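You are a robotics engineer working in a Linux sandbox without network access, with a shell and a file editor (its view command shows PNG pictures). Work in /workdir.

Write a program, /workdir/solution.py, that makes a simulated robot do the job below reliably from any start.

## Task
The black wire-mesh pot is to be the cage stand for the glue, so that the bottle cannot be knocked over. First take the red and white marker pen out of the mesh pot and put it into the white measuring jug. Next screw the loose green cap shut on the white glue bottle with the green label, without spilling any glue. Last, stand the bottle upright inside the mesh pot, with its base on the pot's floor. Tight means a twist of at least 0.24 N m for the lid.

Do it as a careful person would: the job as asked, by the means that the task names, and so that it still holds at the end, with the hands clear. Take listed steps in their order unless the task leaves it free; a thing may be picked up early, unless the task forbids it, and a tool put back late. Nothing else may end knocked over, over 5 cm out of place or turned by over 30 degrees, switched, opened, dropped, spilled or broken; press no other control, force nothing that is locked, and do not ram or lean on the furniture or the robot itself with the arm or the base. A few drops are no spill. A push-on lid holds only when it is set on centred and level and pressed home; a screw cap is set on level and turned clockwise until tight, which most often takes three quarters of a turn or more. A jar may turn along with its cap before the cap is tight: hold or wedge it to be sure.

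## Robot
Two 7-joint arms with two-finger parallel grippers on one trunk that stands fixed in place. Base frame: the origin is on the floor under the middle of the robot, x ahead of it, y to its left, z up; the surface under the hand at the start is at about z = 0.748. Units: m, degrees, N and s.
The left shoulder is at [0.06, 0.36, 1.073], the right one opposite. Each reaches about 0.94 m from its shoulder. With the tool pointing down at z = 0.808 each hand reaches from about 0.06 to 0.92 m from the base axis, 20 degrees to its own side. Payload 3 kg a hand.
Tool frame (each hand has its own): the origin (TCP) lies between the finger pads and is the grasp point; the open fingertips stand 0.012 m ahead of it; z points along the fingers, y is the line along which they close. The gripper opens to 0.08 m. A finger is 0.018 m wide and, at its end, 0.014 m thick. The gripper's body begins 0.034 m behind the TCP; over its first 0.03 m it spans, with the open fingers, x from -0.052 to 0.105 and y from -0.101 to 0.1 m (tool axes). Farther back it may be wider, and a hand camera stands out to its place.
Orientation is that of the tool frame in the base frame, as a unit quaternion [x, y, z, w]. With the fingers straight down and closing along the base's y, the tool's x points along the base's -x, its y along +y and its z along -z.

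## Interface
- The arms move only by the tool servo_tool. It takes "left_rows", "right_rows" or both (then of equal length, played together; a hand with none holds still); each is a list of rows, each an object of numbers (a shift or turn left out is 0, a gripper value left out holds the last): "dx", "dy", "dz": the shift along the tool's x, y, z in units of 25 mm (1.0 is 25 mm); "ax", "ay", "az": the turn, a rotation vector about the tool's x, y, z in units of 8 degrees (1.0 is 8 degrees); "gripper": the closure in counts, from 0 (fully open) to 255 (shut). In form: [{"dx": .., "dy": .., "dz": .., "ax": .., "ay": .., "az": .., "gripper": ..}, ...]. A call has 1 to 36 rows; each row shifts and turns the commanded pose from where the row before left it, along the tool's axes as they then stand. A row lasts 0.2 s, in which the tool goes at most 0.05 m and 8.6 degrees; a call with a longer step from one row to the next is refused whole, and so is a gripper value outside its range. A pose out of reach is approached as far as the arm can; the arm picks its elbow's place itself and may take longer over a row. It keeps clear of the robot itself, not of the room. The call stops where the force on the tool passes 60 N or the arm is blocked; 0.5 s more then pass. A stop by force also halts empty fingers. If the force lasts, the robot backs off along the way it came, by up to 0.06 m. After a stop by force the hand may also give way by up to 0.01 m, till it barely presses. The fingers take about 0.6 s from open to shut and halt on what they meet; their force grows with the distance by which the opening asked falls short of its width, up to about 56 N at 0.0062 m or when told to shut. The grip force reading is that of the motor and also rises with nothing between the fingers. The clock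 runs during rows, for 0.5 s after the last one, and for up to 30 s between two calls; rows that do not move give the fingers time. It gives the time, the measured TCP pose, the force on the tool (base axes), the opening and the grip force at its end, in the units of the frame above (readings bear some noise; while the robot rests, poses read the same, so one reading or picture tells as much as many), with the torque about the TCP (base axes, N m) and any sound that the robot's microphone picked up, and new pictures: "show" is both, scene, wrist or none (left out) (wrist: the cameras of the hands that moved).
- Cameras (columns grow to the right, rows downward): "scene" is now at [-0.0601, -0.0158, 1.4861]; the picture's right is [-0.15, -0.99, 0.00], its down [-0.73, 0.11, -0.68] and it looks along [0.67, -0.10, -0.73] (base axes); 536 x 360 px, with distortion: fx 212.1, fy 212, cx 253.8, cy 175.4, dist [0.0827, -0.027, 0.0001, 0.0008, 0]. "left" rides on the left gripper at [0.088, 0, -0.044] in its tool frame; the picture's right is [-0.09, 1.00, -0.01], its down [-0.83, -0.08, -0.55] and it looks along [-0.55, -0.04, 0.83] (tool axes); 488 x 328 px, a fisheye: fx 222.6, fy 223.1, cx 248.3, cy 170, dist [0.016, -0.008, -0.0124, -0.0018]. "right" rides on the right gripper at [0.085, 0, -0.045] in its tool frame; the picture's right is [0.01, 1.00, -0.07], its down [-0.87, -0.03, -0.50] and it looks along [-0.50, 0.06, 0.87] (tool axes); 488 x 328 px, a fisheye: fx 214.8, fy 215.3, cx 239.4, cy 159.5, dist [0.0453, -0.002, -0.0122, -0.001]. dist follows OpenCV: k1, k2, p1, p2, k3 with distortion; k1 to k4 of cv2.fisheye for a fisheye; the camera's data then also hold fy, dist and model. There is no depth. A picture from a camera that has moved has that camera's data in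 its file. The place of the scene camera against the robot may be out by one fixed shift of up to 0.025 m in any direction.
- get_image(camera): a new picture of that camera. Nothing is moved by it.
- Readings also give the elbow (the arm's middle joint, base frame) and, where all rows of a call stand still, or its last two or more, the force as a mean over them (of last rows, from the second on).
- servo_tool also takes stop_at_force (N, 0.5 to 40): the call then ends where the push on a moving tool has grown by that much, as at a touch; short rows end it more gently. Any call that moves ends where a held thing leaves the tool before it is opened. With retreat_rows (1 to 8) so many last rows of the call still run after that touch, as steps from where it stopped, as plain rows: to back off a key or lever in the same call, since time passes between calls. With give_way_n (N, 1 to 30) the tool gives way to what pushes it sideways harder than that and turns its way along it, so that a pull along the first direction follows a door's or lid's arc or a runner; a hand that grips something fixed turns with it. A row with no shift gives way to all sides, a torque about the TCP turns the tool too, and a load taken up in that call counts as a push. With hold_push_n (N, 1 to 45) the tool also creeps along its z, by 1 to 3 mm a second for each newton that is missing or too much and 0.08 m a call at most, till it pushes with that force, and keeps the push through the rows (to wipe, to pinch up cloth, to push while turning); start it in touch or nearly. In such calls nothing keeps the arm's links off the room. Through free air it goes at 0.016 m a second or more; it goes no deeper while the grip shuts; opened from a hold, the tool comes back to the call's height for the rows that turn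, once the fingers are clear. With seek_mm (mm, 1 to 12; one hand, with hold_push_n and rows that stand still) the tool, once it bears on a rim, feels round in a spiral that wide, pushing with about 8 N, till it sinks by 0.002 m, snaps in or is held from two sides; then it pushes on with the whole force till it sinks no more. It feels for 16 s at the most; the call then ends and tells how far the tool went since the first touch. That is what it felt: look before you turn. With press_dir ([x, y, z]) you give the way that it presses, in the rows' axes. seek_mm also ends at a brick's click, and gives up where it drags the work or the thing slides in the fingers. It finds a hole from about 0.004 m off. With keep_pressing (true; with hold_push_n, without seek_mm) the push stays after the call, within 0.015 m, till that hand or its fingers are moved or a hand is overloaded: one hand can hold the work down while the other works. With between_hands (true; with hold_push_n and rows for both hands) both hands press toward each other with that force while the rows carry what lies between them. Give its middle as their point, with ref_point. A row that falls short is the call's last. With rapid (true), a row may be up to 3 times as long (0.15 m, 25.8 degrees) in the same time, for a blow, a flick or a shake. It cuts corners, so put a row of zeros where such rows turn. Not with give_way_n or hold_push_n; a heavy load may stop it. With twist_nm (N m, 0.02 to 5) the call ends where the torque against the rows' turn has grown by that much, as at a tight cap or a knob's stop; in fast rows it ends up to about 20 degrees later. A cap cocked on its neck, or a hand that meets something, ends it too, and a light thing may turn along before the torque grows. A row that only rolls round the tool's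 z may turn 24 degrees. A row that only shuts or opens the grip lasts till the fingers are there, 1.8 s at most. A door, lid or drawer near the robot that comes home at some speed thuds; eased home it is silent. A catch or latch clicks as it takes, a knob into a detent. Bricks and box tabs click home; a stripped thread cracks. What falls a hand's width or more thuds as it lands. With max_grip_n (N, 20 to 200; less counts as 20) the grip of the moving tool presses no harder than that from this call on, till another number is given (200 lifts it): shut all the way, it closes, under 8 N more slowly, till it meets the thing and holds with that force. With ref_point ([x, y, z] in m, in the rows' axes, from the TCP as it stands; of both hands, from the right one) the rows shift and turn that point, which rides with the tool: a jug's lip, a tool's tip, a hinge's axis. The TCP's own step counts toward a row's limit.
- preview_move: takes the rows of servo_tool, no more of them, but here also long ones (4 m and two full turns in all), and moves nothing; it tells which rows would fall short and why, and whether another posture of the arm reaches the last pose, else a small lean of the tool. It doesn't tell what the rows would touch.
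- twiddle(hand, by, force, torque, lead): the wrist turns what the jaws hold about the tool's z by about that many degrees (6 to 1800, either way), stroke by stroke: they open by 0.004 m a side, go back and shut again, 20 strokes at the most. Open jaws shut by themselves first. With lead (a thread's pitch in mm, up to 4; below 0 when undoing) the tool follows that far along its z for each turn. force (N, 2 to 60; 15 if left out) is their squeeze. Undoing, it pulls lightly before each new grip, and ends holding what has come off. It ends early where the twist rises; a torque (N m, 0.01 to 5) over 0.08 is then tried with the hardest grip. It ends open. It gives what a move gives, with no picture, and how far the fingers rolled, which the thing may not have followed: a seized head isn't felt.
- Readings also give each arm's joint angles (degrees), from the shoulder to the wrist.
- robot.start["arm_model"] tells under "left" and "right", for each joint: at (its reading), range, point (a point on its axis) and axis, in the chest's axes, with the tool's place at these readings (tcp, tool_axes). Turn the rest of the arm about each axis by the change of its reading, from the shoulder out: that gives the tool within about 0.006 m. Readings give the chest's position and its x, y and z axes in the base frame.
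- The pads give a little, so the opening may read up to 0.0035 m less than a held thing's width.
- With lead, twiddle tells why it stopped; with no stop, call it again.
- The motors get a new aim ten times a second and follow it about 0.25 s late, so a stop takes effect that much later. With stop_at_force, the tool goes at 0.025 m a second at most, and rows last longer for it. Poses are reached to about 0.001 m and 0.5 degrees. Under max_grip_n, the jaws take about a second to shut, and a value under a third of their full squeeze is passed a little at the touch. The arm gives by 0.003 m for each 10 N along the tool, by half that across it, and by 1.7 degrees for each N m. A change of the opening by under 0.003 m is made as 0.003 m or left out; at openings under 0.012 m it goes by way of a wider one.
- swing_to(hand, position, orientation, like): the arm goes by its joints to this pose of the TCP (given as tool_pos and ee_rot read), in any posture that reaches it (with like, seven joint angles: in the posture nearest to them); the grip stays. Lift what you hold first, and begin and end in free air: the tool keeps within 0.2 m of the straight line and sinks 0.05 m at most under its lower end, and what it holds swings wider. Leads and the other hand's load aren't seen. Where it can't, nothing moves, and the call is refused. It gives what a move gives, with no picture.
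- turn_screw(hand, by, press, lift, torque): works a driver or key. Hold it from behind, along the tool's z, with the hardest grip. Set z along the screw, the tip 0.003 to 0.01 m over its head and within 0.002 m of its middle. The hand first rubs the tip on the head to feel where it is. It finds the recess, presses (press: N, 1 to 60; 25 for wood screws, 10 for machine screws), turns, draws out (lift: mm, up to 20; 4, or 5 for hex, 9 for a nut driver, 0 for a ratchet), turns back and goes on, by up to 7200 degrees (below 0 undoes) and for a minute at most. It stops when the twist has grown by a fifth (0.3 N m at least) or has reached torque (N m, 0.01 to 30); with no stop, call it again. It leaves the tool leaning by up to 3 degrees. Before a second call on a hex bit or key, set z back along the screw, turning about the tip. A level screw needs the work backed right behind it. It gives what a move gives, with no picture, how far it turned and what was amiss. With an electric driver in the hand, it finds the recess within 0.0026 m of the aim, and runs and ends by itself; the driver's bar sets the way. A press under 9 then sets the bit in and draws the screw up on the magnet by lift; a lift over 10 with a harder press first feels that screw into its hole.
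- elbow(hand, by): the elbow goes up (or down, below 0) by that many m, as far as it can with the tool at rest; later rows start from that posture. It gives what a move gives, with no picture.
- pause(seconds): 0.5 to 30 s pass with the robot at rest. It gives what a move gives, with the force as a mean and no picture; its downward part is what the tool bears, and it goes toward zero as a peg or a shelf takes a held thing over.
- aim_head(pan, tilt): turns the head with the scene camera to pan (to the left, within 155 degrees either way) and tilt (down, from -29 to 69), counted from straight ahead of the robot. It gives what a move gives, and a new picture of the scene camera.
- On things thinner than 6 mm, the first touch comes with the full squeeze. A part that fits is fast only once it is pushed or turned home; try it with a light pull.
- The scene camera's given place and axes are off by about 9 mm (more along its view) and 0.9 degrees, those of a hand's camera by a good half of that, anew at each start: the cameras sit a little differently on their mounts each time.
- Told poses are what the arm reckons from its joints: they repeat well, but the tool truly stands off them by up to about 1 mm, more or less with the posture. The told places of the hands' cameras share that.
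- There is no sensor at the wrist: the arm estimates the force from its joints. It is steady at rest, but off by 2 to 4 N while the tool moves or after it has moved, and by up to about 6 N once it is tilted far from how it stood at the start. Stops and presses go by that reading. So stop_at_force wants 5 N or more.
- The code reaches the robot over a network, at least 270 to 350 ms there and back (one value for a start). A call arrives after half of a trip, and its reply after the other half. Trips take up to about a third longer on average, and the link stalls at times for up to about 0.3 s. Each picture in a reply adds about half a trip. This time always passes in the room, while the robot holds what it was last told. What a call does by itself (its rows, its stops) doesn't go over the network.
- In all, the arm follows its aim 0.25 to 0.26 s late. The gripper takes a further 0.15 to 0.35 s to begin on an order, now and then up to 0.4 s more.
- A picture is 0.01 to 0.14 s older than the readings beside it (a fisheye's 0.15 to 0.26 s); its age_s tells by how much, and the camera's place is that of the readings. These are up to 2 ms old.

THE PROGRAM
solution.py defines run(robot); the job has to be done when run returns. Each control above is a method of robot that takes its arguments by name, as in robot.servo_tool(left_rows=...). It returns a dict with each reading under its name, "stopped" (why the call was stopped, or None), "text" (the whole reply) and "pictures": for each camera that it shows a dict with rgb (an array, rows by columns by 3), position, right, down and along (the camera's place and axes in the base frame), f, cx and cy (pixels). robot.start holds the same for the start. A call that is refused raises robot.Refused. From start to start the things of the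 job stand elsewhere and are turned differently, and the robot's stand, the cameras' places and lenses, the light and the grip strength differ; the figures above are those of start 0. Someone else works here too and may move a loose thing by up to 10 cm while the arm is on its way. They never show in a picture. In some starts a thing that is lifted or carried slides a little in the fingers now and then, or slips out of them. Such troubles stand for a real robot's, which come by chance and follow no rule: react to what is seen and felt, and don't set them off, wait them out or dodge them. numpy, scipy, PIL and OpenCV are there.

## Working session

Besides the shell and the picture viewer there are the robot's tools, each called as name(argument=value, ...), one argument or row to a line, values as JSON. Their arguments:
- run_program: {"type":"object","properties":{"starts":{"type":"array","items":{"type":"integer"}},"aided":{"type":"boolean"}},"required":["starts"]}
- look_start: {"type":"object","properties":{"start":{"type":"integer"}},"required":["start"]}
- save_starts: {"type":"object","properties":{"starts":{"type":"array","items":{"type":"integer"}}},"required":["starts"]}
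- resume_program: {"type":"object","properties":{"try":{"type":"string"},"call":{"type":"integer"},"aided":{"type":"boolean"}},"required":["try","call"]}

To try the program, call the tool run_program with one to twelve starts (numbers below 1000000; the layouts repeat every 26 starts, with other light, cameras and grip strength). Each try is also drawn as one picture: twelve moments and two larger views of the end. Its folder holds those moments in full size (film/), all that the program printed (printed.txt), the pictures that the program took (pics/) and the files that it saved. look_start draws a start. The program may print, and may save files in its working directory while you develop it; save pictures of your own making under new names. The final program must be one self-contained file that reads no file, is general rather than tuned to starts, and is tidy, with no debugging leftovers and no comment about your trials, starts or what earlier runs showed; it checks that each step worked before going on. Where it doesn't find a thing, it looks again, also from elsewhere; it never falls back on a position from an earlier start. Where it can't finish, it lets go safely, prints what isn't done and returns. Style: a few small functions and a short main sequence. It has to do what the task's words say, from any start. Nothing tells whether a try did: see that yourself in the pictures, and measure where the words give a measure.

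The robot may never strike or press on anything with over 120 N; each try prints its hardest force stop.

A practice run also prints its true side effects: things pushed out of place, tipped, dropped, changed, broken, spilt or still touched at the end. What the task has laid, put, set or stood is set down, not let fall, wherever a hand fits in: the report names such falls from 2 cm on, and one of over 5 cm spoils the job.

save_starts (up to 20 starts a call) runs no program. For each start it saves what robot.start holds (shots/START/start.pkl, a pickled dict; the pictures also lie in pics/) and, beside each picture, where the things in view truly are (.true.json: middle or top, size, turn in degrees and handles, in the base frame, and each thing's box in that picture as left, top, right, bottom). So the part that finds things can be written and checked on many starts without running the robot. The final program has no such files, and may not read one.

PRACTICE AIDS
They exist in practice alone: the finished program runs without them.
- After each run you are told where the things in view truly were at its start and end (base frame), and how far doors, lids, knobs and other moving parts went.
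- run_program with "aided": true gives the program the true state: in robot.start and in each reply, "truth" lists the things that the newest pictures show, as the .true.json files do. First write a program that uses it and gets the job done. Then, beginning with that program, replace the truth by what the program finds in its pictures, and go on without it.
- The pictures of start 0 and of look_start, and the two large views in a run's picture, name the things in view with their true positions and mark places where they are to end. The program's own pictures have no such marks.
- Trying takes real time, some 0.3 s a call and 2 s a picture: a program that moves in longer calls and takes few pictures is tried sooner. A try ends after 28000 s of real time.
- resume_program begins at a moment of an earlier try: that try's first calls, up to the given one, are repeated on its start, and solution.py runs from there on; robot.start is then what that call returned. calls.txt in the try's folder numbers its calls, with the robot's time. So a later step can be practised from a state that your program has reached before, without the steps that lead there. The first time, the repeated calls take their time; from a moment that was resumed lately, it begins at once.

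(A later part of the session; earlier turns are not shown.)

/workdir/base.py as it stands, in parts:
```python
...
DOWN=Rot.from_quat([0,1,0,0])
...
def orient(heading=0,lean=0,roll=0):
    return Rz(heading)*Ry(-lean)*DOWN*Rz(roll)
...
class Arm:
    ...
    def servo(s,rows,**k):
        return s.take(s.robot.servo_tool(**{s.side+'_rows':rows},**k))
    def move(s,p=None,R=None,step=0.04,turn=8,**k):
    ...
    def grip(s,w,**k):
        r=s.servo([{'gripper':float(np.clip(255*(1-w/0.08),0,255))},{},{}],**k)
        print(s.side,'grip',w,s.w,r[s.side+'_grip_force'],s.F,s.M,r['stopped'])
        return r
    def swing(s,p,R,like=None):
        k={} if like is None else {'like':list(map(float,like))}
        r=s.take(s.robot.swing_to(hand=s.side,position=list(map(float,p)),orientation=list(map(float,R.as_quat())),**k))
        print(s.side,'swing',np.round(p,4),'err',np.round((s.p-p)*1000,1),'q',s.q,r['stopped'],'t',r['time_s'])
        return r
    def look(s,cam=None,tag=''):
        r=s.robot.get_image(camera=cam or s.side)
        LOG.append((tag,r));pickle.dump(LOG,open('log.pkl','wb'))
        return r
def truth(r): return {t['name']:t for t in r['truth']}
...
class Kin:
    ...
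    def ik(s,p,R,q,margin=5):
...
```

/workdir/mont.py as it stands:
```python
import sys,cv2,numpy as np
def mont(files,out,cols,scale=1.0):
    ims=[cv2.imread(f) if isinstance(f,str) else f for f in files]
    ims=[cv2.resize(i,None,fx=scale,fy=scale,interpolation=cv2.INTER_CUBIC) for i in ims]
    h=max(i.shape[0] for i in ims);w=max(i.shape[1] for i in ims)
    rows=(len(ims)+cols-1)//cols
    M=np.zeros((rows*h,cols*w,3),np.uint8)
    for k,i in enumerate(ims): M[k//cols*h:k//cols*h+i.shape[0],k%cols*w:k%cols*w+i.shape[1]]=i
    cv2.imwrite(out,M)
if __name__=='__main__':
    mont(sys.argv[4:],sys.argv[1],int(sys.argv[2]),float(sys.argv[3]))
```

run_program(
  starts=[7],
  aided=true,
)

```text
start 7: the program ran to its end; ended at 72 s after 45 calls; force stops 0; side effects: none; picture: runs/004_start7/film.png
truly, at the start (base frame, m): marker pen middle [0.67, -0.116, 0.83], turned 177.0 degrees; measuring jug middle [0.717, -0.421, 0.831], turned 105.0 degrees; glue bottle middle [0.658, 0.074, 0.827], turned 134.0 degrees; pen pot top [0.678, -0.101, 0.762], turned 70.0 degrees; pen pot middle [0.678, -0.101, 0.807], turned 70.0 degrees; lid middle [0.667, 0.287, 0.766], turned -36.0 degrees
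truly, at the end (base frame, m): marker pen middle [0.67, -0.116, 0.83], turned 177.0 degrees; measuring jug middle [0.717, -0.421, 0.831], turned 105.0 degrees; glue bottle middle [0.665, 0.069, 0.827], turned 123.0 degrees; pen pot top [0.678, -0.101, 0.762], turned 70.0 degrees; pen pot middle [0.678, -0.101, 0.807], turned 70.0 degrees; lid middle [0.605, 0.23, 0.766], turned -55.0 degrees; paint box lid middle [0.98, 0.097, 0.819], turned to 122.0 degrees (shut 0.0, open 122.0); sponge middle [0.949, -0.159, 0.775]; watercolour paint box middle [1.054, 0.116, 0.772], turned -76.0 degrees
truly, parts that move: paint box lid turns from 0 (shut) to 122 (open) degrees: 122 at the start, 122 to 122 on the way, 122 at the end
    {'name': 'glue bottle', 'centre': [0.649, 0.076, 0.829], 'size': [0.048, 0.048, 0.138], 'yaw': 126.0, 'tilt': 11, 'foot_top_z': [0.755, 0.903]}
       {'name': 'lid', 'centre': [0.66, 0.074, 0.907], 'size': [0.028, 0.028, 0.016], 'yaw': 157.0, 'tilt': 0, 'foot_top_z': [0.899, 0.915]}
   >> ["left joints allow a turn about the tool's z of: [50.0, -330.0]"] {'stopped': None, "left joints allow a turn about the tool's z of": [50.0, -330.0]}
[0.6591 0.0731 0.9147] [0.5 0.6 7.6] [-0.22 -0.08  0.25] [-11.3, 38.8, 43.5, 98.6, -31.7, 55.6, -163.4]
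       {'name': 'glue bottle', 'centre': [0.651, 0.08, 0.829], 'size': [0.048, 0.048, 0.138], 'yaw': 127.0, 'tilt': 11, 'foot_top_z': [0.756, 0.902]}
       {'name': 'lid', 'centre': [0.66, 0.074, 0.907], 'size': [0.028, 0.028, 0.016], 'yaw': 117.0, 'tilt': 0, 'foot_top_z': [0.899, 0.915]}
   >> ["left joints allow a turn about the tool's z of: [10.0, -360.0]"] {'stopped': None, "left joints allow a turn about the tool's z of": [10.0, -360.0]}
[0.6584 0.0733 0.9152] [ 0.8 -0.3  9.8] [ 0.    0.08 -0.02] [-16.0, 42.0, 49.8, 98.4, -37.7, 57.5, -200.2]
       {'name': 'glue bottle', 'centre': [0.654, 0.084, 0.829], 'size': [0.048, 0.048, 0.138], 'yaw': 127.0, 'tilt': 11, 'foot_top_z': [0.756, 0.902]}
       {'name': 'lid', 'centre': [0.659, 0.074, 0.907], 'size': [0.028, 0.028, 0.016], 'yaw': 77.0, 'tilt': 1, 'foot_top_z': [0.899, 0.915]}
   >> ['heard: thud', 'fingers rolled: 0.0', 'strokes: 0', 'stopped: the grip shut on nothing'] {'stopped': 'the grip shut on nothing', 'heard': 'thud', 'fingers rolled': 0.0, 'strokes': 0}
[0.6589 0.0739 0.9114] [ 0.   0.7 -0.3] [-0.12  0.    0.23] [8.6, 31.8, 19.1, 99.9, -12.3, 50.7, -34.9]
       {'name': 'glue bottle', 'centre': [0.665, 0.069, 0.827], 'size': [0.048, 0.048, 0.138], 'yaw': 123.0, 'tilt': 0, 'foot_top_z': [0.758, 0.896]}
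       {'name': 'lid', 'centre': [0.605, 0.23, 0.766], 'size': [0.028, 0.028, 0.016], 'yaw': -55.0, 'tilt': 180, 'foot_top_z': [0.758, 0.774]}
left grip 0.06 0.06 0.1 [ 0.   0.7 -0.4] [-0.13  0.    0.23] None
left move [0.6589 0.0739 0.9614] err [-0.7  0.1  0.4] 0.0 q [8.0, 27.6, 20.2, 98.4, -10.6, 56.1, -35.9] F [ 0.2 -0.8 -0.3] M [-0.02  0.09  0.03] None t 71.6
       {'name': 'glue bottle', 'centre': [0.665, 0.069, 0.827], 'size': [0.048, 0.048, 0.138], 'yaw': 123.0, 'tilt': 0, 'foot_top_z': [0.758, 0.896]}
       {'name': 'lid', 'centre': [0.605, 0.23, 0.766], 'size': [0.028, 0.028, 0.016], 'yaw': -55.0, 'tilt': 180, 'foot_top_z': [0.758, 0.774]}
```

```bash
cd /workdir; sed "s/'size': [^]]*], //; s/'name': //" runs/004_start7/printed.txt | cut -c1-200 | head -48;  python3 mont.py v/a.png 3 1 $(ls runs/004_start7/pics/0{0[1-9],[1-9][0-9]}_*.png 2>/dev/null| head -9)
```

```text
left move [0.667 0.287 0.818] err [-0.3 -0.7  0.9] 0.26 q [2.9, 32.4, 4.0, 113.1, -3.7, 34.7, 9.2] F [-0.3  0.2 -1. ] M [-0.2   0.24  0.13] None t 2.9
[0.6672 0.2867 0.8179] [-0.8  0.   0.2] [-0.26  0.16  0.11]
[0.6672 0.2867 0.8179] [-0.7  0.   0.2] [-0.25  0.16  0.12]
left move [0.667 0.287 0.818] err [ 0.2 -0.3 -0.1] 0.16 q [3.0, 32.5, 3.9, 113.2, -3.7, 34.5, 9.2] F [-0.7  0.   0.3] M [-0.26  0.16  0.12] None t 6.0
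left move [0.667 0.287 0.818] err [0.2 0.2 0.1] 0.32 q [3.0, 32.4, 3.8, 113.5, -3.7, 34.0, 9.5] F [-1.  -0.3 -0.1] M [-0.24 -0.02  0.12] None t 7.0
left move [0.667 0.287 0.818] err [-0.6  0.1  0.5] 0.41 q [3.0, 32.2, 3.8, 113.7, -3.7, 33.9, 9.5] F [-0.1 -0.4 -0.3] M [-0.1   0.05  0.1 ] None t 8.1
       {'glue bottle', 'centre': [0.658, 0.074, 0.827], 'yaw': 134.0, 'tilt': 0, 'foot_top_z': [0.758, 0.896]}
       {'lid', 'centre': [0.667, 0.287, 0.766], 'yaw': -36.0, 'tilt': 0, 'foot_top_z': [0.758, 0.774]}
left move [0.667 0.287 0.774] err [-0.1  0.1  0.2] 0.32 q [3.3, 38.0, 3.5, 111.7, -4.1, 30.6, 9.3] F [-0.4 -1.3 -0.1] M [ 0.09 -0.02  0.16] None t 10.0
left move [0.667 0.287 0.774] err [-0.2  0.3  0.2] 0.32 q [3.2, 38.0, 3.5, 111.8, -4.1, 30.6, 9.3] F [-0.2 -1.4 -0.3] M [ 0.1  -0.01  0.15] None t 11.1
left grip 0 0.0268 24.3 [-0.2 -1.4 -0.4] [ 0.09 -0.01  0.15] None
   >> ["left joints allow a turn about the tool's z of: [250.0, -150.0]"] {'stopped': None, "left joints allow a turn about the tool's z of": [250.0, -150.0]}
       {'glue bottle', 'centre': [0.658, 0.074, 0.827], 'yaw': 134.0, 'tilt': 0, 'foot_top_z': [0.758, 0.896]}
       {'lid', 'centre': [0.667, 0.288, 0.766], 'yaw': -36.0, 'tilt': 0, 'foot_top_z': [0.758, 0.774]}
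left move [0.667 0.287 0.938] err [-0.7 -0.1 -0.8] 0.26 q [2.5, 19.7, 4.6, 112.8, -2.1, 47.6, 8.5] F [ 0.2  0.5 -1. ] M [-0.23  0.09  0.13] None t 17.1
       {'glue bottle', 'centre': [0.658, 0.074, 0.827], 'yaw': 134.0, 'tilt': 0, 'foot_top_z': [0.758, 0.896]}
       {'lid', 'centre': [0.667, 0.288, 0.93], 'yaw': -35.0, 'tilt': 0, 'foot_top_z': [0.922, 0.938]}
left move [0.658 0.074 0.923] err [ 0.5 -0.6  0.6] 0.36 q [17.9, 29.2, 8.8, 100.4, -5.8, 50.4, 29.1] F [-0.7 -0.6  0.1] M [-0.26  0.04 -0.02] None t 19.6
left move [0.658 0.074 0.923] err [ 0.3  0.3 -0.3] 0.26 q [17.7, 29.4, 8.8, 100.2, -5.5, 50.8, 29.0] F [-1.  -0.8 -0.1] M [-0.09 -0.05  0.09] None t 20.6
       {'glue bottle', 'centre': [0.658, 0.074, 0.827], 'yaw': 134.0, 'tilt': 0, 'foot_top_z': [0.758, 0.896]}
       {'lid', 'centre': [0.659, 0.074, 0.915], 'yaw': -35.0, 'tilt': 0, 'foot_top_z': [0.907, 0.923]}
left move [0.658 0.074 0.888] err [ 0.6 -0.1 23.8] 0.16 q [17.8, 30.3, 8.7, 100.4, -5.7, 49.6, 29.1] F [ 0.1 -0.7 -0.4] M [0.1  0.05 0.07] stopped in row 9 (left hand): the force on the tool changed b
   >> ["left joints allow a turn about the tool's z of: [260.0, -120.0]", "stopped in row 9 (left hand): the force on the tool changed by as much as was asked; the commanded pose now lies on the row's
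       {'glue bottle', 'centre': [0.658, 0.074, 0.827], 'yaw': 134.0, 'tilt': 0, 'foot_top_z': [0.758, 0.896]}
       {'lid', 'centre': [0.659, 0.074, 0.904], 'yaw': -35.0, 'tilt': 0, 'foot_top_z': [0.896, 0.912]}
   >> ["left joints allow a turn about the tool's z of: [290.0, -100.0]"] {'stopped': None, "left joints allow a turn about the tool's z of": [290.0, -100.0]}
[0.6587 0.074  0.9124] [-1.1  0.5  6.7] [-0.02  0.28 -0.03] [21.6, 30.0, 4.5, 100.5, -3.1, 49.4, 51.3]
       {'glue bottle', 'centre': [0.658, 0.071, 0.828], 'yaw': 134.0, 'tilt': 2, 'foot_top_z': [0.758, 0.898]}
       {'lid', 'centre': [0.659, 0.075, 0.905], 'yaw': -12.0, 'tilt': 0, 'foot_top_z': [0.897, 0.913]}
   >> ["left joints allow a turn about the tool's z of: [310.0, -70.0]"] {'stopped': None, "left joints allow a turn about the tool's z of": [310.0, -70.0]}
[0.6583 0.0739 0.9127] [-0.3  0.4  6.3] [-0.18 -0.04  0.17] [25.1, 29.9, 0.5, 100.6, 0.0, 49.3, 73.4]
       {'glue bottle', 'centre': [0.659, 0.07, 0.828], 'yaw': 136.0, 'tilt': 3, 'foot_top_z': [0.757, 0.899]}
       {'lid', 'centre': [0.659, 0.074, 0.905], 'yaw': 12.0, 'tilt': 0, 'foot_top_z': [0.897, 0.913]}
   >> ["left joints allow a turn about the tool's z of: [330.0, -50.0]"] {'stopped': None, "left joints allow a turn about the tool's z of": [330.0, -50.0]}
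[0.6589 0.0739 0.9132] [ 0.2 -0.4  4.1] [-0.03  0.2   0.02] [28.8, 30.0, -3.7, 100.3, 2.8, 49.6, 95.8]
       {'glue bottle', 'centre': [0.661, 0.068, 0.828], 'yaw': 137.0, 'tilt': 5, 'foot_top_z': [0.757, 0.9]}
       {'lid', 'centre': [0.66, 0.074, 0.906], 'yaw': 37.0, 'tilt': 0, 'foot_top_z': [0.898, 0.914]}
   >> ["left joints allow a turn about the tool's z of: [290.0, -90.0]"] {'stopped': None, "left joints allow a turn about the tool's z of": [290.0, -90.0]}
[0.66   0.074  0.9132] [-2.   1.   9.3] [-0.28 -0.57  0.08] [23.0, 30.1, 2.8, 100.3, -2.1, 49.4, 59.0]
       {'glue bottle', 'centre': [0.661, 0.067, 0.828], 'yaw': 126.0, 'tilt': 4, 'foot_top_z': [0.757, 0.9]}
       {'lid', 'centre': [0.661, 0.074, 0.905], 'yaw': -3.0, 'tilt': 0, 'foot_top_z': [0.897, 0.914]}
   >> ["left joints allow a turn about the tool's z of: [250.0, -130.0]"] {'stopped': None, "left joints allow a turn about the tool's z of": [250.0, -130.0]}
[0.6601 0.074  0.9141] [0.4 0.5 9.2] [-0.19 -0.07  0.19] [16.9, 30.3, 9.7, 100.2, -6.3, 49.8, 21.5]
       {'glue bottle', 'centre': [0.658, 0.065, 0.829], 'yaw': 126.0, 'tilt': 7, 'foot_top_z': [0.756, 0.901]}
       {'lid', 'centre': [0.66, 0.075, 0.906], 'yaw': -43.0, 'tilt': 0, 'foot_top_z': [0.898, 0.914]}
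   >> ["left joints allow a turn about the tool's z of: [210.0, -170.0]"] {'stopped': None, "left joints allow a turn about the tool's z of": [210.0, -170.0]}
[0.6604 0.0738 0.9145] [ 0.1 -0.1  9.7] [-0.18 -0.02  0.1 ] [10.7, 31.1, 16.6, 100.0, -10.6, 50.1, -15.9]
       {'glue bottle', 'centre': [0.654, 0.065, 0.829], 'yaw': 126.0, 'tilt': 8, 'foot_top_z': [0.757, 0.901]}
```

View /workdir/v/a.png

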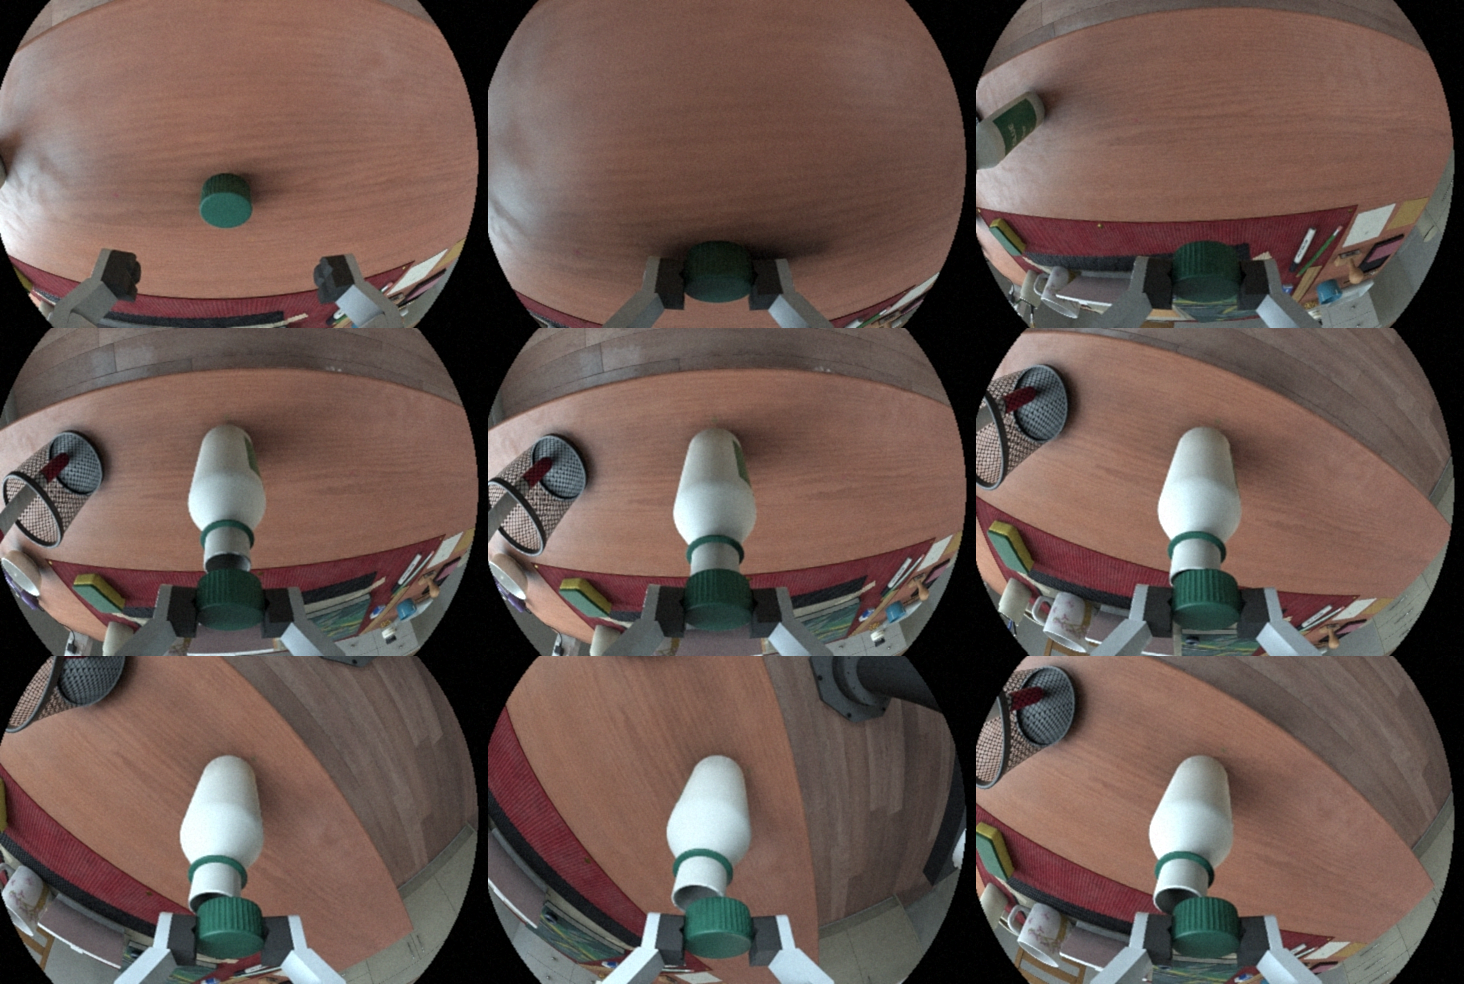

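```bash
cd /workdir; grep "stopped in row" runs/004_start7/printed.txt | head -1; cat >> base.py <<'E'
def extra(r):
    print('   >>',[l for l in r['text'].split('\n') if not l.startswith(('left','right','chest','head','time'))])
E
cat base.py > solution.py; cat >> solution.py <<'E'
def run(robot):
    L=Arm(robot,'left');R=Arm(robot,'right')
    T=truth(robot.start)
    b=np.array(T['glue bottle']['centre']);z0=T['glue bottle']['foot_top_z'][0]
    c=np.array(T['lid']['centre'])
    def tr(cam='left'):
        print('      ',[(n,t['centre'],t['yaw'],t['tilt']) for n,t in truth(L.look(cam)).items() if n in('lid','glue bottle')])
    K=Kin(robot.start,'right')
    H=orient(0,86,180);g=np.array([b[0]-0.002,b[1],z0+0.058]);ax=H.apply([0,0,1])
    q=K.ik(g-0.06*ax+[0,0,0.2],H,[40,40,0,100,-130,70,0]);print(q)
    R.swing(g-0.06*ax+[0,0,0.2],H,q);tr('scene')
    R.move(g-0.06*ax+[0,0,0.02],H);tr('right')
    R.move(g-0.06*ax,H,step=0.005,stop_at_force=8);tr('right')
    R.move(g,H,step=0.005,stop_at_force=8);R.move(g,H);tr('right')
    R.grip(0,max_grip_n=40);tr('right');tr('scene')
    L.move([c[0],c[1],z0+0.2],DOWN)
    L.move([c[0],c[1],z0+0.2],orient(-90));tr()
    L.move([c[0],c[1],z0+0.016],orient(-90),step=0.015);L.move([c[0],c[1],z0+0.016],orient(-90))
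    L.grip(0,max_grip_n=40);tr()
    L.move([c[0],c[1],z0+0.22],orient(-90))
    L.move([b[0],b[1],z0+0.22],orient(-180));tr()
    L.move([b[0],b[1],z0+0.165],orient(-180),step=0.005,stop_at_force=8);L.move([b[0],b[1],z0+0.165],orient(-180));tr();tr('right');tr('scene')
    extra(L.move([b[0],b[1],z0+0.13],orient(-180),step=0.002,stop_at_force=5));tr();tr('right')
E
```

```text
left move [0.658 0.074 0.888] err [ 0.6 -0.1 23.8] 0.16 q [17.8, 30.3, 8.7, 100.4, -5.7, 49.6, 29.1] F [ 0.1 -0.7 -0.4] M [0.1  0.05 0.07] stopped in row 9 (left hand): the force on the tool changed by as much as was asked; the commanded pose now lies on the row's line, as far along as the tool got t 23.7
```

run_program(
  starts=[7],
  aided=true,
)

```text
start 7: the program ran to its end; ended at 47 s after 30 calls; force stops 0; side effects: glue bottle is still touched; glue bottle/cap is still touched; picture: runs/005_start7/film.png
truly, at the start (base frame, m): marker pen middle [0.67, -0.116, 0.83], turned 177.0 degrees; measuring jug middle [0.717, -0.421, 0.831], turned 105.0 degrees; glue bottle middle [0.658, 0.074, 0.827], turned 134.0 degrees; pen pot top [0.678, -0.101, 0.762], turned 70.0 degrees; pen pot middle [0.678, -0.101, 0.807], turned 70.0 degrees; lid middle [0.667, 0.287, 0.766], turned -36.0 degrees
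truly, at the end (base frame, m): marker pen middle [0.67, -0.116, 0.83], turned 177.0 degrees; glue bottle middle [0.657, 0.075, 0.827], turned 134.0 degrees; pen pot top [0.678, -0.101, 0.762], turned 70.0 degrees; lid middle [0.658, 0.074, 0.895], turned -128.0 degrees; pen pot middle [0.678, -0.101, 0.807], turned 70.0 degrees; sponge middle [0.949, -0.159, 0.775]; flowered water mug middle [1.066, -0.038, 0.811], turned -102.0 degrees
truly, parts that move: paint box lid turns from 0 (shut) to 122 (open) degrees: 122 at the start, 122 to 122 on the way, 122 at the end
.1 -0.6 -0.5] M [-0.16 -0.06  0.16] None t 20.0
left move [0.667 0.287 0.958] err [-0.7 -0.3 -0.2] 0.36 q [-8.0, 18.5, 15.9, 112.1, -6.8, 50.3, -78.8] F [-0.7  0.  -0.4] M [-0.11  0.05 -0.05] None t 23.2
       [('glue bottle', [0.658, 0.074, 0.827], 134.0, 0), ('lid', [0.667, 0.287, 0.766], -36.0, 0)]
left move [0.667 0.287 0.774] err [ 1.2 -0.2  0.9] 0.58 q [-5.0, 38.8, 11.5, 111.4, -13.2, 31.2, -74.2] F [-0.3  0.  -0.7] M [-0.04 -0.22 -0.01] None t 27.2
left move [0.667 0.287 0.774] err [0.4 0.  0.2] 0.52 q [-4.5, 38.6, 11.0, 111.9, -14.0, 30.3, -73.8] F [-0.4 -0.1 -0.7] M [ 0.   -0.07  0.16] None t 28.2
left grip 0 0.0264 41.0 [-0.3  0.  -0.8] [-0.01 -0.06  0.16] None
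       [('glue bottle', [0.658, 0.074, 0.827], 134.0, 0), ('lid', [0.668, 0.287, 0.766], -36.0, 0)]
left move [0.667 0.287 0.978] err [ 0.3 -0.9  0.1] 0.36 q [-8.7, 17.2, 16.7, 110.6, -6.3, 53.3, -78.9] F [ 0.1 -0.3 -0.9] M [-0.07  0.06  0.06] None t 33.2
left move [0.658 0.074 0.978] err [ 0.6  1.  -0.2] 0.26 q [-2.7, 28.9, 32.9, 97.5, -18.0, 58.9, -143.5] F [-1.7  1.3 -1.4] M [-0.23  0.04  0.2 ] None t 36.5
       [('glue bottle', [0.658, 0.074, 0.827], 134.0, 0), ('lid', [0.658, 0.075, 0.97], -128.0, 0)]
left move [0.658 0.074 0.923] err [-0.9 -0.8 -0.2] 0.36 q [-1.5, 33.1, 31.2, 99.7, -20.8, 53.0, -142.0] F [-0.4  0.6  0.7] M [-0.1  -0.1   0.13] None t 40.0
left move [0.658 0.074 0.923] err [ 0.2  0.4 -0.2] 0.51 q [-1.9, 33.1, 31.3, 99.8, -20.4, 52.6, -141.9] F [-0.6  0.5 -0.8] M [-0.12 -0.15  0.07] None t 41.0
       [('glue bottle', [0.658, 0.074, 0.827], 134.0, 0), ('lid', [0.658, 0.075, 0.914], -128.0, 1)]
       [('glue bottle', [0.658, 0.074, 0.827], 134.0, 0), ('lid', [0.658, 0.074, 0.914], -128.0, 1)]
       [('glue bottle', [0.658, 0.074, 0.827], 134.0, 0), ('lid', [0.658, 0.075, 0.914], -128.0, 1)]
left move [0.658 0.074 0.888] err [-0.2 -0.4 15. ] 0.26 q [-0.9, 34.9, 30.3, 100.0, -21.9, 51.2, -140.9] F [-1.   0.1  0. ] M [-0.19 -0.25  0.01] stopped in row 13 (left hand): the force on the tool changed by as much as was asked; the commanded pose now lies on the row's line, as far along as the tool got t 46.0
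   >> ["stopped in row 13 (left hand): the force on the tool changed by as much as was asked; the commanded pose now lies on the row's line, as far along as the tool got"]
       [('glue bottle', [0.657, 0.075, 0.827], 134.0, 0), ('lid', [0.658, 0.074, 0.895], -128.0, 0)]
       [('glue bottle', [0.657, 0.075, 0.827], 134.0, 0), ('lid', [0.658, 0.074, 0.895], -128.0, 0)]
```

```bash
cd /workdir; head -18 runs/005_start7/printed.txt | cut -c1-200;  python3 mont.py v/a.png 4 0.85 $(ls runs/005_start7/pics/0{0[1-9],[1-9][0-9]}_*.png 2>/dev/null | sed -n '1p;3p;5p;6p;10,14p')
```

```text
[  46.97991077   21.2330049     2.05245198  117.04768559 -120.84046258
   61.23460472  -35.42314991]
right swing [0.5961 0.074  1.0202] err [ 0.2  0.  -0.7] q [44.6, 21.4, 4.7, 117.0, -121.1, 62.0, -36.0] None t 4.1
       [('glue bottle', [0.658, 0.074, 0.827], 134.0, 0), ('lid', [0.667, 0.287, 0.766], -36.0, 0)]
right move [0.5961 0.074  0.8402] err [-0.6  0.7  0.8] 0.32 q [48.5, 43.9, 1.9, 109.8, -126.2, 70.7, -21.8] F [ 0.6 -1.6  4.2] M [0.24 0.49 0.16] None t 6.4
       [('glue bottle', [0.658, 0.074, 0.827], 134.0, 0), ('lid', [0.667, 0.287, 0.766], -36.0, 0)]
right move [0.5961 0.074  0.8202] err [ 0.4 -0.5  0. ] 0.34 q [48.4, 46.6, 1.9, 108.2, -126.1, 71.0, -21.1] F [ 0.2 -0.4  3.7] M [0.32 0.4  0.08] None t 8.8
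       [('glue bottle', [0.658, 0.074, 0.827], 134.0, 0), ('lid', [0.667, 0.287, 0.766], -36.0, 0)]
right move [0.656 0.074 0.816] err [ 0.1  0.1 -0.6] 0.32 q [45.3, 51.9, 0.0, 98.1, -128.6, 65.5, -23.1] F [-0.4  0.2  3.8] M [ 0.28  0.41 -0.12] None t 12.5
right move [0.656 0.074 0.816] err [0.2 0.2 0.3] 0.25 q [45.5, 52.0, -0.1, 98.1, -128.8, 66.0, -22.9] F [0.1 0.2 4.1] M [ 0.2   0.46 -0.1 ] None t 13.5
       [('glue bottle', [0.658, 0.074, 0.827], 134.0, 0), ('lid', [0.667, 0.287, 0.766], -36.0, 0)]
right grip 0 0.0448 40.0 [ 0.2 -0.1  4.2] [ 0.19  0.46 -0.11] None
       [('glue bottle', [0.658, 0.074, 0.827], 134.0, 0), ('lid', [0.667, 0.287, 0.766], -36.0, 0)]
       [('glue bottle', [0.658, 0.074, 0.827], 134.0, 0), ('lid', [0.667, 0.287, 0.766], -36.0, 0)]
left move [0.667 0.287 0.958] err [ 1.1 -0.1 -0.2] 0.26 q [2.6, 18.3, 4.5, 111.5, -1.8, 50.5, 7.9] F [-1.1 -0.6 -0.5] M [-0.16 -0.06  0.16] None t 20.0
left move [0.667 0.287 0.958] err [-0.7 -0.3 -0.2] 0.36 q [-8.0, 18.5, 15.9, 112.1, -6.8, 50.3, -78.8] F [-0.7  0.  -0.4] M [-0.11  0.05 -0.05] None t 23.2
       [('glue bottle', [0.658, 0.074, 0.827], 134.0, 0), ('lid', [0.667, 0.287, 0.766], -36.0, 0)]
left move [0.667 0.287 0.774] err [ 1.2 -0.2  0.9] 0.58 q [-5.0, 38.8, 11.5, 111.4, -13.2, 31.2, -74.2] F [-0.3  0.  -0.7] M [-0.04 -0.22 -0.01] None t 27.2
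```

View /workdir/v/a.png

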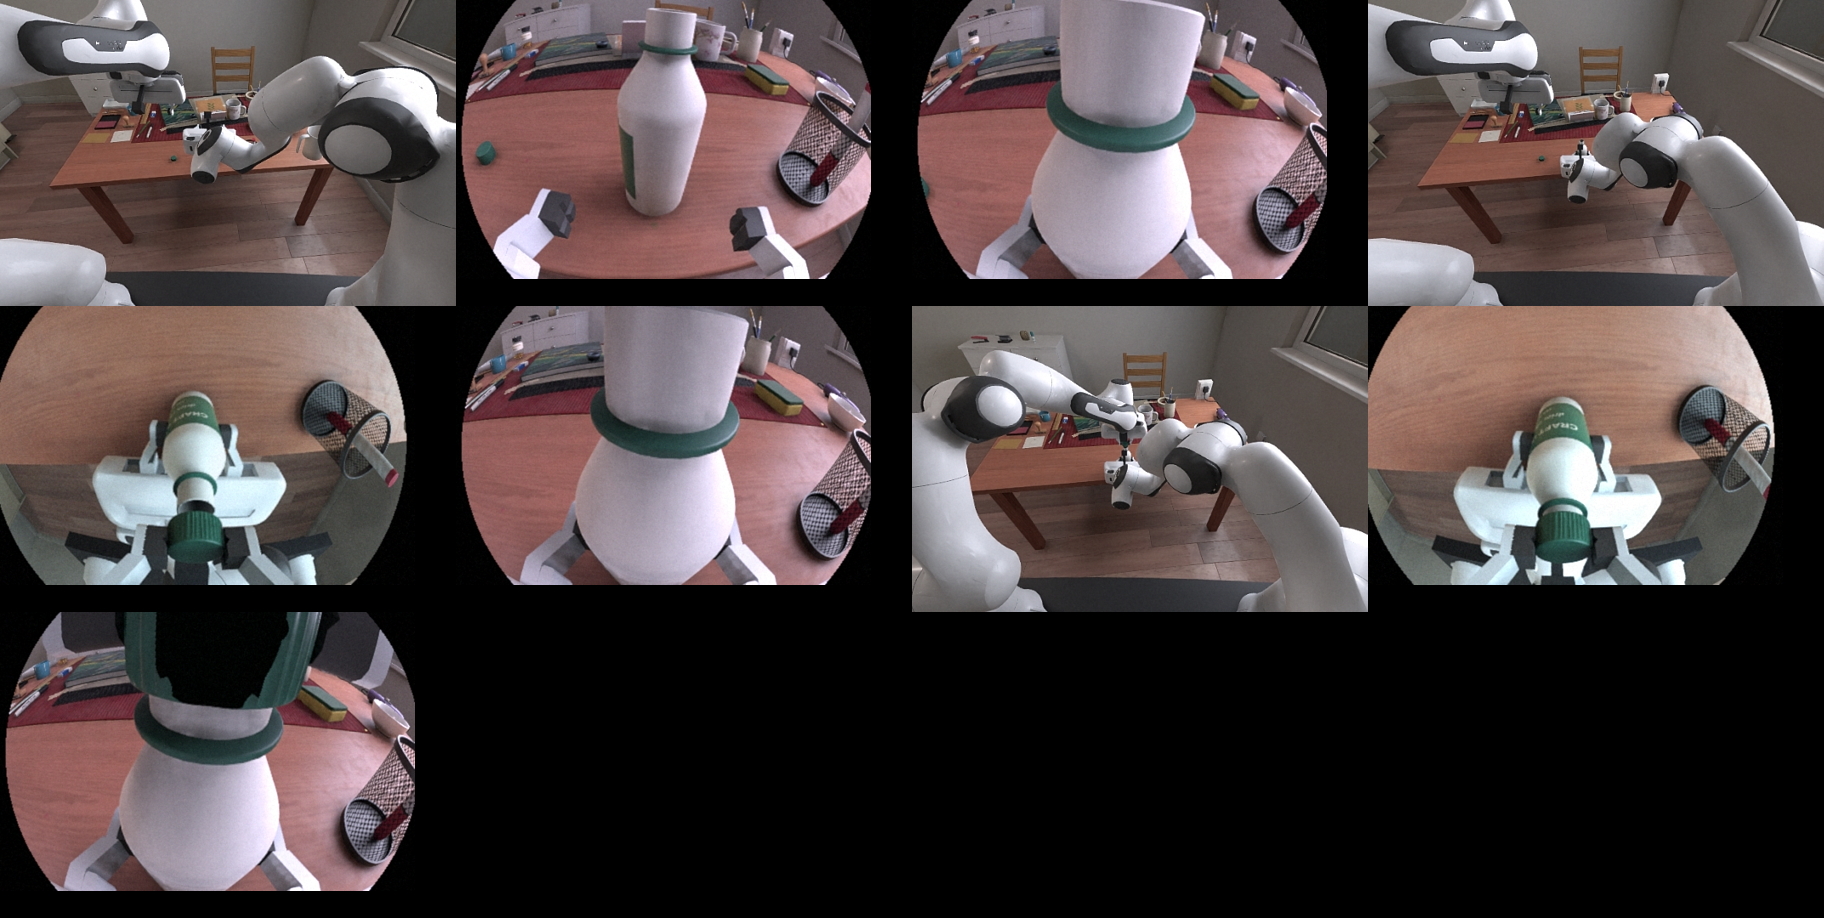

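```bash
cd /workdir; cat base.py > solution.py; cat >> solution.py <<'E'
def run(robot):
    L=Arm(robot,'left');R=Arm(robot,'right')
    def tr(cam='left'):
        print('      ',[(n,t['centre'],t['yaw'],t['tilt']) for n,t in truth(L.look(cam)).items() if n in('lid','glue bottle')])
    def pr(r): print(L.p,L.w,L.F,L.M,'|',r['right_contact_force'],r['right_moment'],L.q[6],round(L.R.as_euler('ZYX',degrees=True)[0],1),r['stopped'],r.get('heard'))
    L.grip(0,max_grip_n=200)
    n=2
    for s in range(7):
        a=0
        for i in range(n):
            r=L.servo([{'az':0.5}]*5,hold_push_n=5,twist_nm=0.4);pr(r)
            if r['stopped']: break
        tr('right')
        if r['stopped']: break
        L.grip(0.036)
        L.move(None,orient(-140))
        L.grip(0);n=4
E
```

```text
(no output)
```

resume_program(
  try="005_start7",
  call=30,
  aided=true,
)

```text
start 7: the program ran to its end; ended at 98 s after 28 calls; force stops 0; side effects: glue bottle is still touched; glue bottle/cap is still touched; picture: runs/006_start7/film.png
truly, at the start (base frame, m): marker pen middle [0.67, -0.116, 0.83], turned 177.0 degrees; measuring jug middle [0.717, -0.421, 0.831], turned 105.0 degrees; glue bottle middle [0.658, 0.074, 0.827], turned 134.0 degrees; pen pot top [0.678, -0.101, 0.762], turned 70.0 degrees; pen pot middle [0.678, -0.101, 0.807], turned 70.0 degrees; lid middle [0.667, 0.287, 0.766], turned -36.0 degrees
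truly, at the end (base frame, m): marker pen middle [0.67, -0.116, 0.83], turned 177.0 degrees; measuring jug middle [0.717, -0.421, 0.831], turned 105.0 degrees; glue bottle middle [0.658, 0.074, 0.827], turned 133.0 degrees; pen pot top [0.678, -0.101, 0.762], turned 70.0 degrees; lid middle [0.658, 0.074, 0.892], turned -37.0 degrees; pen pot middle [0.678, -0.101, 0.807], turned 70.0 degrees; paint box lid middle [0.98, 0.097, 0.819], turned to 122.0 degrees (shut 0.0, open 122.0); sponge middle [0.949, -0.159, 0.775]; watercolour paint box middle [1.054, 0.116, 0.772], turned -76.0 degrees; small dipper cup middle [1.04, 0.239, 0.785], turned -83.0 degrees; flowered water mug middle [1.066, -0.038, 0.811], turned -102.0 degrees
truly, parts that move: paint box lid turns from 0 (shut) to 122 (open) degrees: 122 at the start, 122 to 122 on the way, 122 at the end
  0.8993] 0.0264 [-2.2  0.3  5.9] [-0.02  0.05  0.09] | [1.5, -1.1, 3.6] [0.34, 0.45, -0.14] -122.8 19.6 None None
[0.6583 0.0735 0.8994] 0.0264 [0.1 0.3 4.4] [-0.34  0.27  0.19] | [1.6, -0.7, 3.7] [0.16, 0.46, -0.17] -141.1 -0.2 None None
[0.6585 0.0731 0.8992] 0.0264 [-1.8  0.6  5.2] [-0.16  0.13  0.12] | [1.4, -0.1, 3.4] [0.21, 0.33, -0.31] -159.5 -20.3 None None
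[0.6578 0.0724 0.8988] 0.0264 [-1.4 -0.1  5. ] [-0.24  0.28  0.15] | [1.8, -0.3, 3.1] [0.26, 0.38, -0.27] -177.5 -40.2 None None
       [('glue bottle', [0.657, 0.075, 0.827], 134.0, 0), ('lid', [0.658, 0.074, 0.893], 112.0, 0)]
left grip 0.036 0.0368 0.1 [-0.4 -0.4 -0.9] [-0.04  0.07  0.18] None
left move [0.6578 0.0725 0.8988] err [-0.1  1.3 -3.5] 0.16 q [4.3, 33.9, 24.1, 100.6, -17.6, 49.0, -103.7] F [-0.5 -1.2 -0.2] M [-0.04 -0.02  0.1 ] None t 73.1
left grip 0 0.0272 41.1 [-0.4  0.   0.1] [-0.09 -0.03  0.05] None
[0.658  0.0738 0.8953] 0.0272 [-1.9 -0.1  5.8] [0.03 0.17 0.16] | [1.4, -0.9, 3.4] [0.23, 0.48, -0.12] -122.1 20.0 None None
[0.6581 0.0733 0.8951] 0.0272 [-2.   0.   5.3] [-0.27 -0.04  0.14] | [0.9, -1.8, 3.7] [0.35, 0.42, -0.09] -140.5 -0.0 None None
[0.658 0.073 0.895] 0.0272 [-2.9 -0.4  5.1] [-0.17  0.08  0.13] | [1.2, -1.4, 3.6] [0.38, 0.33, -0.06] -158.9 -20.0 None None
[0.6576 0.0727 0.8948] 0.0272 [-2.2 -0.4  5.4] [-0.27  0.35 -0.1 ] | [1.3, -0.9, 3.8] [0.25, 0.2, -0.17] -177.3 -40.2 None None
       [('glue bottle', [0.657, 0.075, 0.827], 134.0, 0), ('lid', [0.657, 0.074, 0.892], 32.0, 1)]
left grip 0.036 0.036 0.0 [0.  0.9 0.5] [-0.09  0.01 -0.06] None
left move [0.6576 0.0729 0.8948] err [ 0.5  1.2 -3. ] 0.57 q [4.3, 34.4, 24.1, 100.3, -18.3, 49.2, -102.8] F [-0.3 -1.1  0.2] M [0.08 0.03 0.02] None t 88.2
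left grip 0 0.0272 41.0 [-0.9 -0.2  0.6] [0.03 0.04 0.  ] None
[0.6581 0.0739 0.8918] 0.0272 [-2.8  0.1  5. ] [-0.03  0.06  0.13] | [1.2, -1.4, 3.7] [0.27, 0.42, -0.08] -121.5 20.0 None None
[0.6585 0.0733 0.8918] 0.0272 [-3.2  0.3  5.2] [-0.22 -0.06  0.06] | [1.7, -1.8, 3.6] [0.29, 0.37, -0.01] -139.4 0.3 None None
[0.6584 0.0726 0.8916] 0.0272 [-2.1 -0.2  5. ] [-0.31  0.19  0.08] | [2.3, -1.9, 3.3] [0.42, 0.4, -0.01] -157.7 -19.6 None None
[0.6589 0.0729 0.8915] 0.0272 [-1.5  0.  -0.8] [-0.33 -0.12  0.14] | [1.5, -2.7, 3.1] [0.35, 0.35, 0.17] -167.6 -30.4 stopped in row 5 (left hand): the torque grew by the amount asked; the commanded pose is now the measured one None
       [('glue bottle', [0.658, 0.074, 0.827], 133.0, 1), ('lid', [0.658, 0.074, 0.892], -37.0, 1)]
```

```bash
cd /workdir; cat runs/006*/printed.txt | cut -c1-250 | head -30
```

```text
left grip 0 0.0264 41.1 [-1.1  0.2 -0.1] [-0.19 -0.25  0.01] None
[0.658  0.0737 0.9028] 0.0264 [-2.5 -2.2  3.6] [-0.15 -0.1   0.04] | [2.0, 0.2, 3.8] [0.21, 0.59, -0.2] -159.4 -19.9 None None
[0.6578 0.0734 0.9027] 0.0264 [-2.6 -1.   5.2] [-0.04 -0.14  0.01] | [2.3, 0.4, 3.6] [0.01, 0.53, -0.25] -177.7 -39.8 None None
       [('glue bottle', [0.658, 0.075, 0.827], 134.0, 0), ('lid', [0.658, 0.075, 0.894], -168.0, 0)]
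left grip 0.036 0.0364 0.1 [ 0.  -0.9 -0.2] [-0.06 -0.17 -0.06] None
left move [0.6577 0.0733 0.9027] err [ 0.2  1.1 -2.1] 0.21 q [4.6, 33.5, 23.8, 100.1, -16.9, 50.1, -104.1] F [-0.3 -0.4 -1.9] M [ 0.1   0.   -0.12] None t 58.0
left grip 0 0.0264 40.7 [-0.3  1.2 -1. ] [ 0.02  0.07 -0.03] None
[0.6583 0.074  0.8993] 0.0264 [-2.2  0.3  5.9] [-0.02  0.05  0.09] | [1.5, -1.1, 3.6] [0.34, 0.45, -0.14] -122.8 19.6 None None
[0.6583 0.0735 0.8994] 0.0264 [0.1 0.3 4.4] [-0.34  0.27  0.19] | [1.6, -0.7, 3.7] [0.16, 0.46, -0.17] -141.1 -0.2 None None
[0.6585 0.0731 0.8992] 0.0264 [-1.8  0.6  5.2] [-0.16  0.13  0.12] | [1.4, -0.1, 3.4] [0.21, 0.33, -0.31] -159.5 -20.3 None None
[0.6578 0.0724 0.8988] 0.0264 [-1.4 -0.1  5. ] [-0.24  0.28  0.15] | [1.8, -0.3, 3.1] [0.26, 0.38, -0.27] -177.5 -40.2 None None
       [('glue bottle', [0.657, 0.075, 0.827], 134.0, 0), ('lid', [0.658, 0.074, 0.893], 112.0, 0)]
left grip 0.036 0.0368 0.1 [-0.4 -0.4 -0.9] [-0.04  0.07  0.18] None
left move [0.6578 0.0725 0.8988] err [-0.1  1.3 -3.5] 0.16 q [4.3, 33.9, 24.1, 100.6, -17.6, 49.0, -103.7] F [-0.5 -1.2 -0.2] M [-0.04 -0.02  0.1 ] None t 73.1
left grip 0 0.0272 41.1 [-0.4  0.   0.1] [-0.09 -0.03  0.05] None
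[0.658  0.0738 0.8953] 0.0272 [-1.9 -0.1  5.8] [0.03 0.17 0.16] | [1.4, -0.9, 3.4] [0.23, 0.48, -0.12] -122.1 20.0 None None
[0.6581 0.0733 0.8951] 0.0272 [-2.   0.   5.3] [-0.27 -0.04  0.14] | [0.9, -1.8, 3.7] [0.35, 0.42, -0.09] -140.5 -0.0 None None
[0.658 0.073 0.895] 0.0272 [-2.9 -0.4  5.1] [-0.17  0.08  0.13] | [1.2, -1.4, 3.6] [0.38, 0.33, -0.06] -158.9 -20.0 None None
[0.6576 0.0727 0.8948] 0.0272 [-2.2 -0.4  5.4] [-0.27  0.35 -0.1 ] | [1.3, -0.9, 3.8] [0.25, 0.2, -0.17] -177.3 -40.2 None None
       [('glue bottle', [0.657, 0.075, 0.827], 134.0, 0), ('lid', [0.657, 0.074, 0.892], 32.0, 1)]
left grip 0.036 0.036 0.0 [0.  0.9 0.5] [-0.09  0.01 -0.06] None
left move [0.6576 0.0729 0.8948] err [ 0.5  1.2 -3. ] 0.57 q [4.3, 34.4, 24.1, 100.3, -18.3, 49.2, -102.8] F [-0.3 -1.1  0.2] M [0.08 0.03 0.02] None t 88.2
left grip 0 0.0272 41.0 [-0.9 -0.2  0.6] [0.03 0.04 0.  ] None
[0.6581 0.0739 0.8918] 0.0272 [-2.8  0.1  5. ] [-0.03  0.06  0.13] | [1.2, -1.4, 3.7] [0.27, 0.42, -0.08] -121.5 20.0 None None
[0.6585 0.0733 0.8918] 0.0272 [-3.2  0.3  5.2] [-0.22 -0.06  0.06] | [1.7, -1.8, 3.6] [0.29, 0.37, -0.01] -139.4 0.3 None None
[0.6584 0.0726 0.8916] 0.0272 [-2.1 -0.2  5. ] [-0.31  0.19  0.08] | [2.3, -1.9, 3.3] [0.42, 0.4, -0.01] -157.7 -19.6 None None
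[0.6589 0.0729 0.8915] 0.0272 [-1.5  0.  -0.8] [-0.33 -0.12  0.14] | [1.5, -2.7, 3.1] [0.35, 0.35, 0.17] -167.6 -30.4 stopped in row 5 (left hand): the torque grew by the amount asked; the commanded pose is now the measured one None
       [('glue bottle', [0.658, 0.074, 0.827], 133.0, 1), ('lid', [0.658, 0.074, 0.892], -37.0, 1)]
```

```bash
cd /workdir; tail -4 runs/006_start7/calls.txt; cat base.py > solution.py; cat >> solution.py <<'E'
def run(robot):
    L=Arm(robot,'left');R=Arm(robot,'right')
    def tr(cam='right'):
        print('      ',[(n,t['centre'],t['yaw'],t['tilt']) for n,t in truth(L.look(cam)).items() if n in('lid','glue bottle')])
    def pr(r): print(L.p[2],L.M[2],r['right_moment'][2],round(L.R.as_euler('ZYX',degrees=True)[0],1),r['stopped'],r.get('heard'))
    for i in range(30):
        pr(L.servo([{'az':1/8},{},{}]))
        if i%3==2: tr()
    for i in range(4):
        pr(L.servo([{'az':-1/8},{},{}]))
    L.grip(0.036);tr()
E
```

```text
55 93.5 s servo_tool
56 95.4 s servo_tool
57 97.0 s servo_tool
58 97.3 s get_image
```

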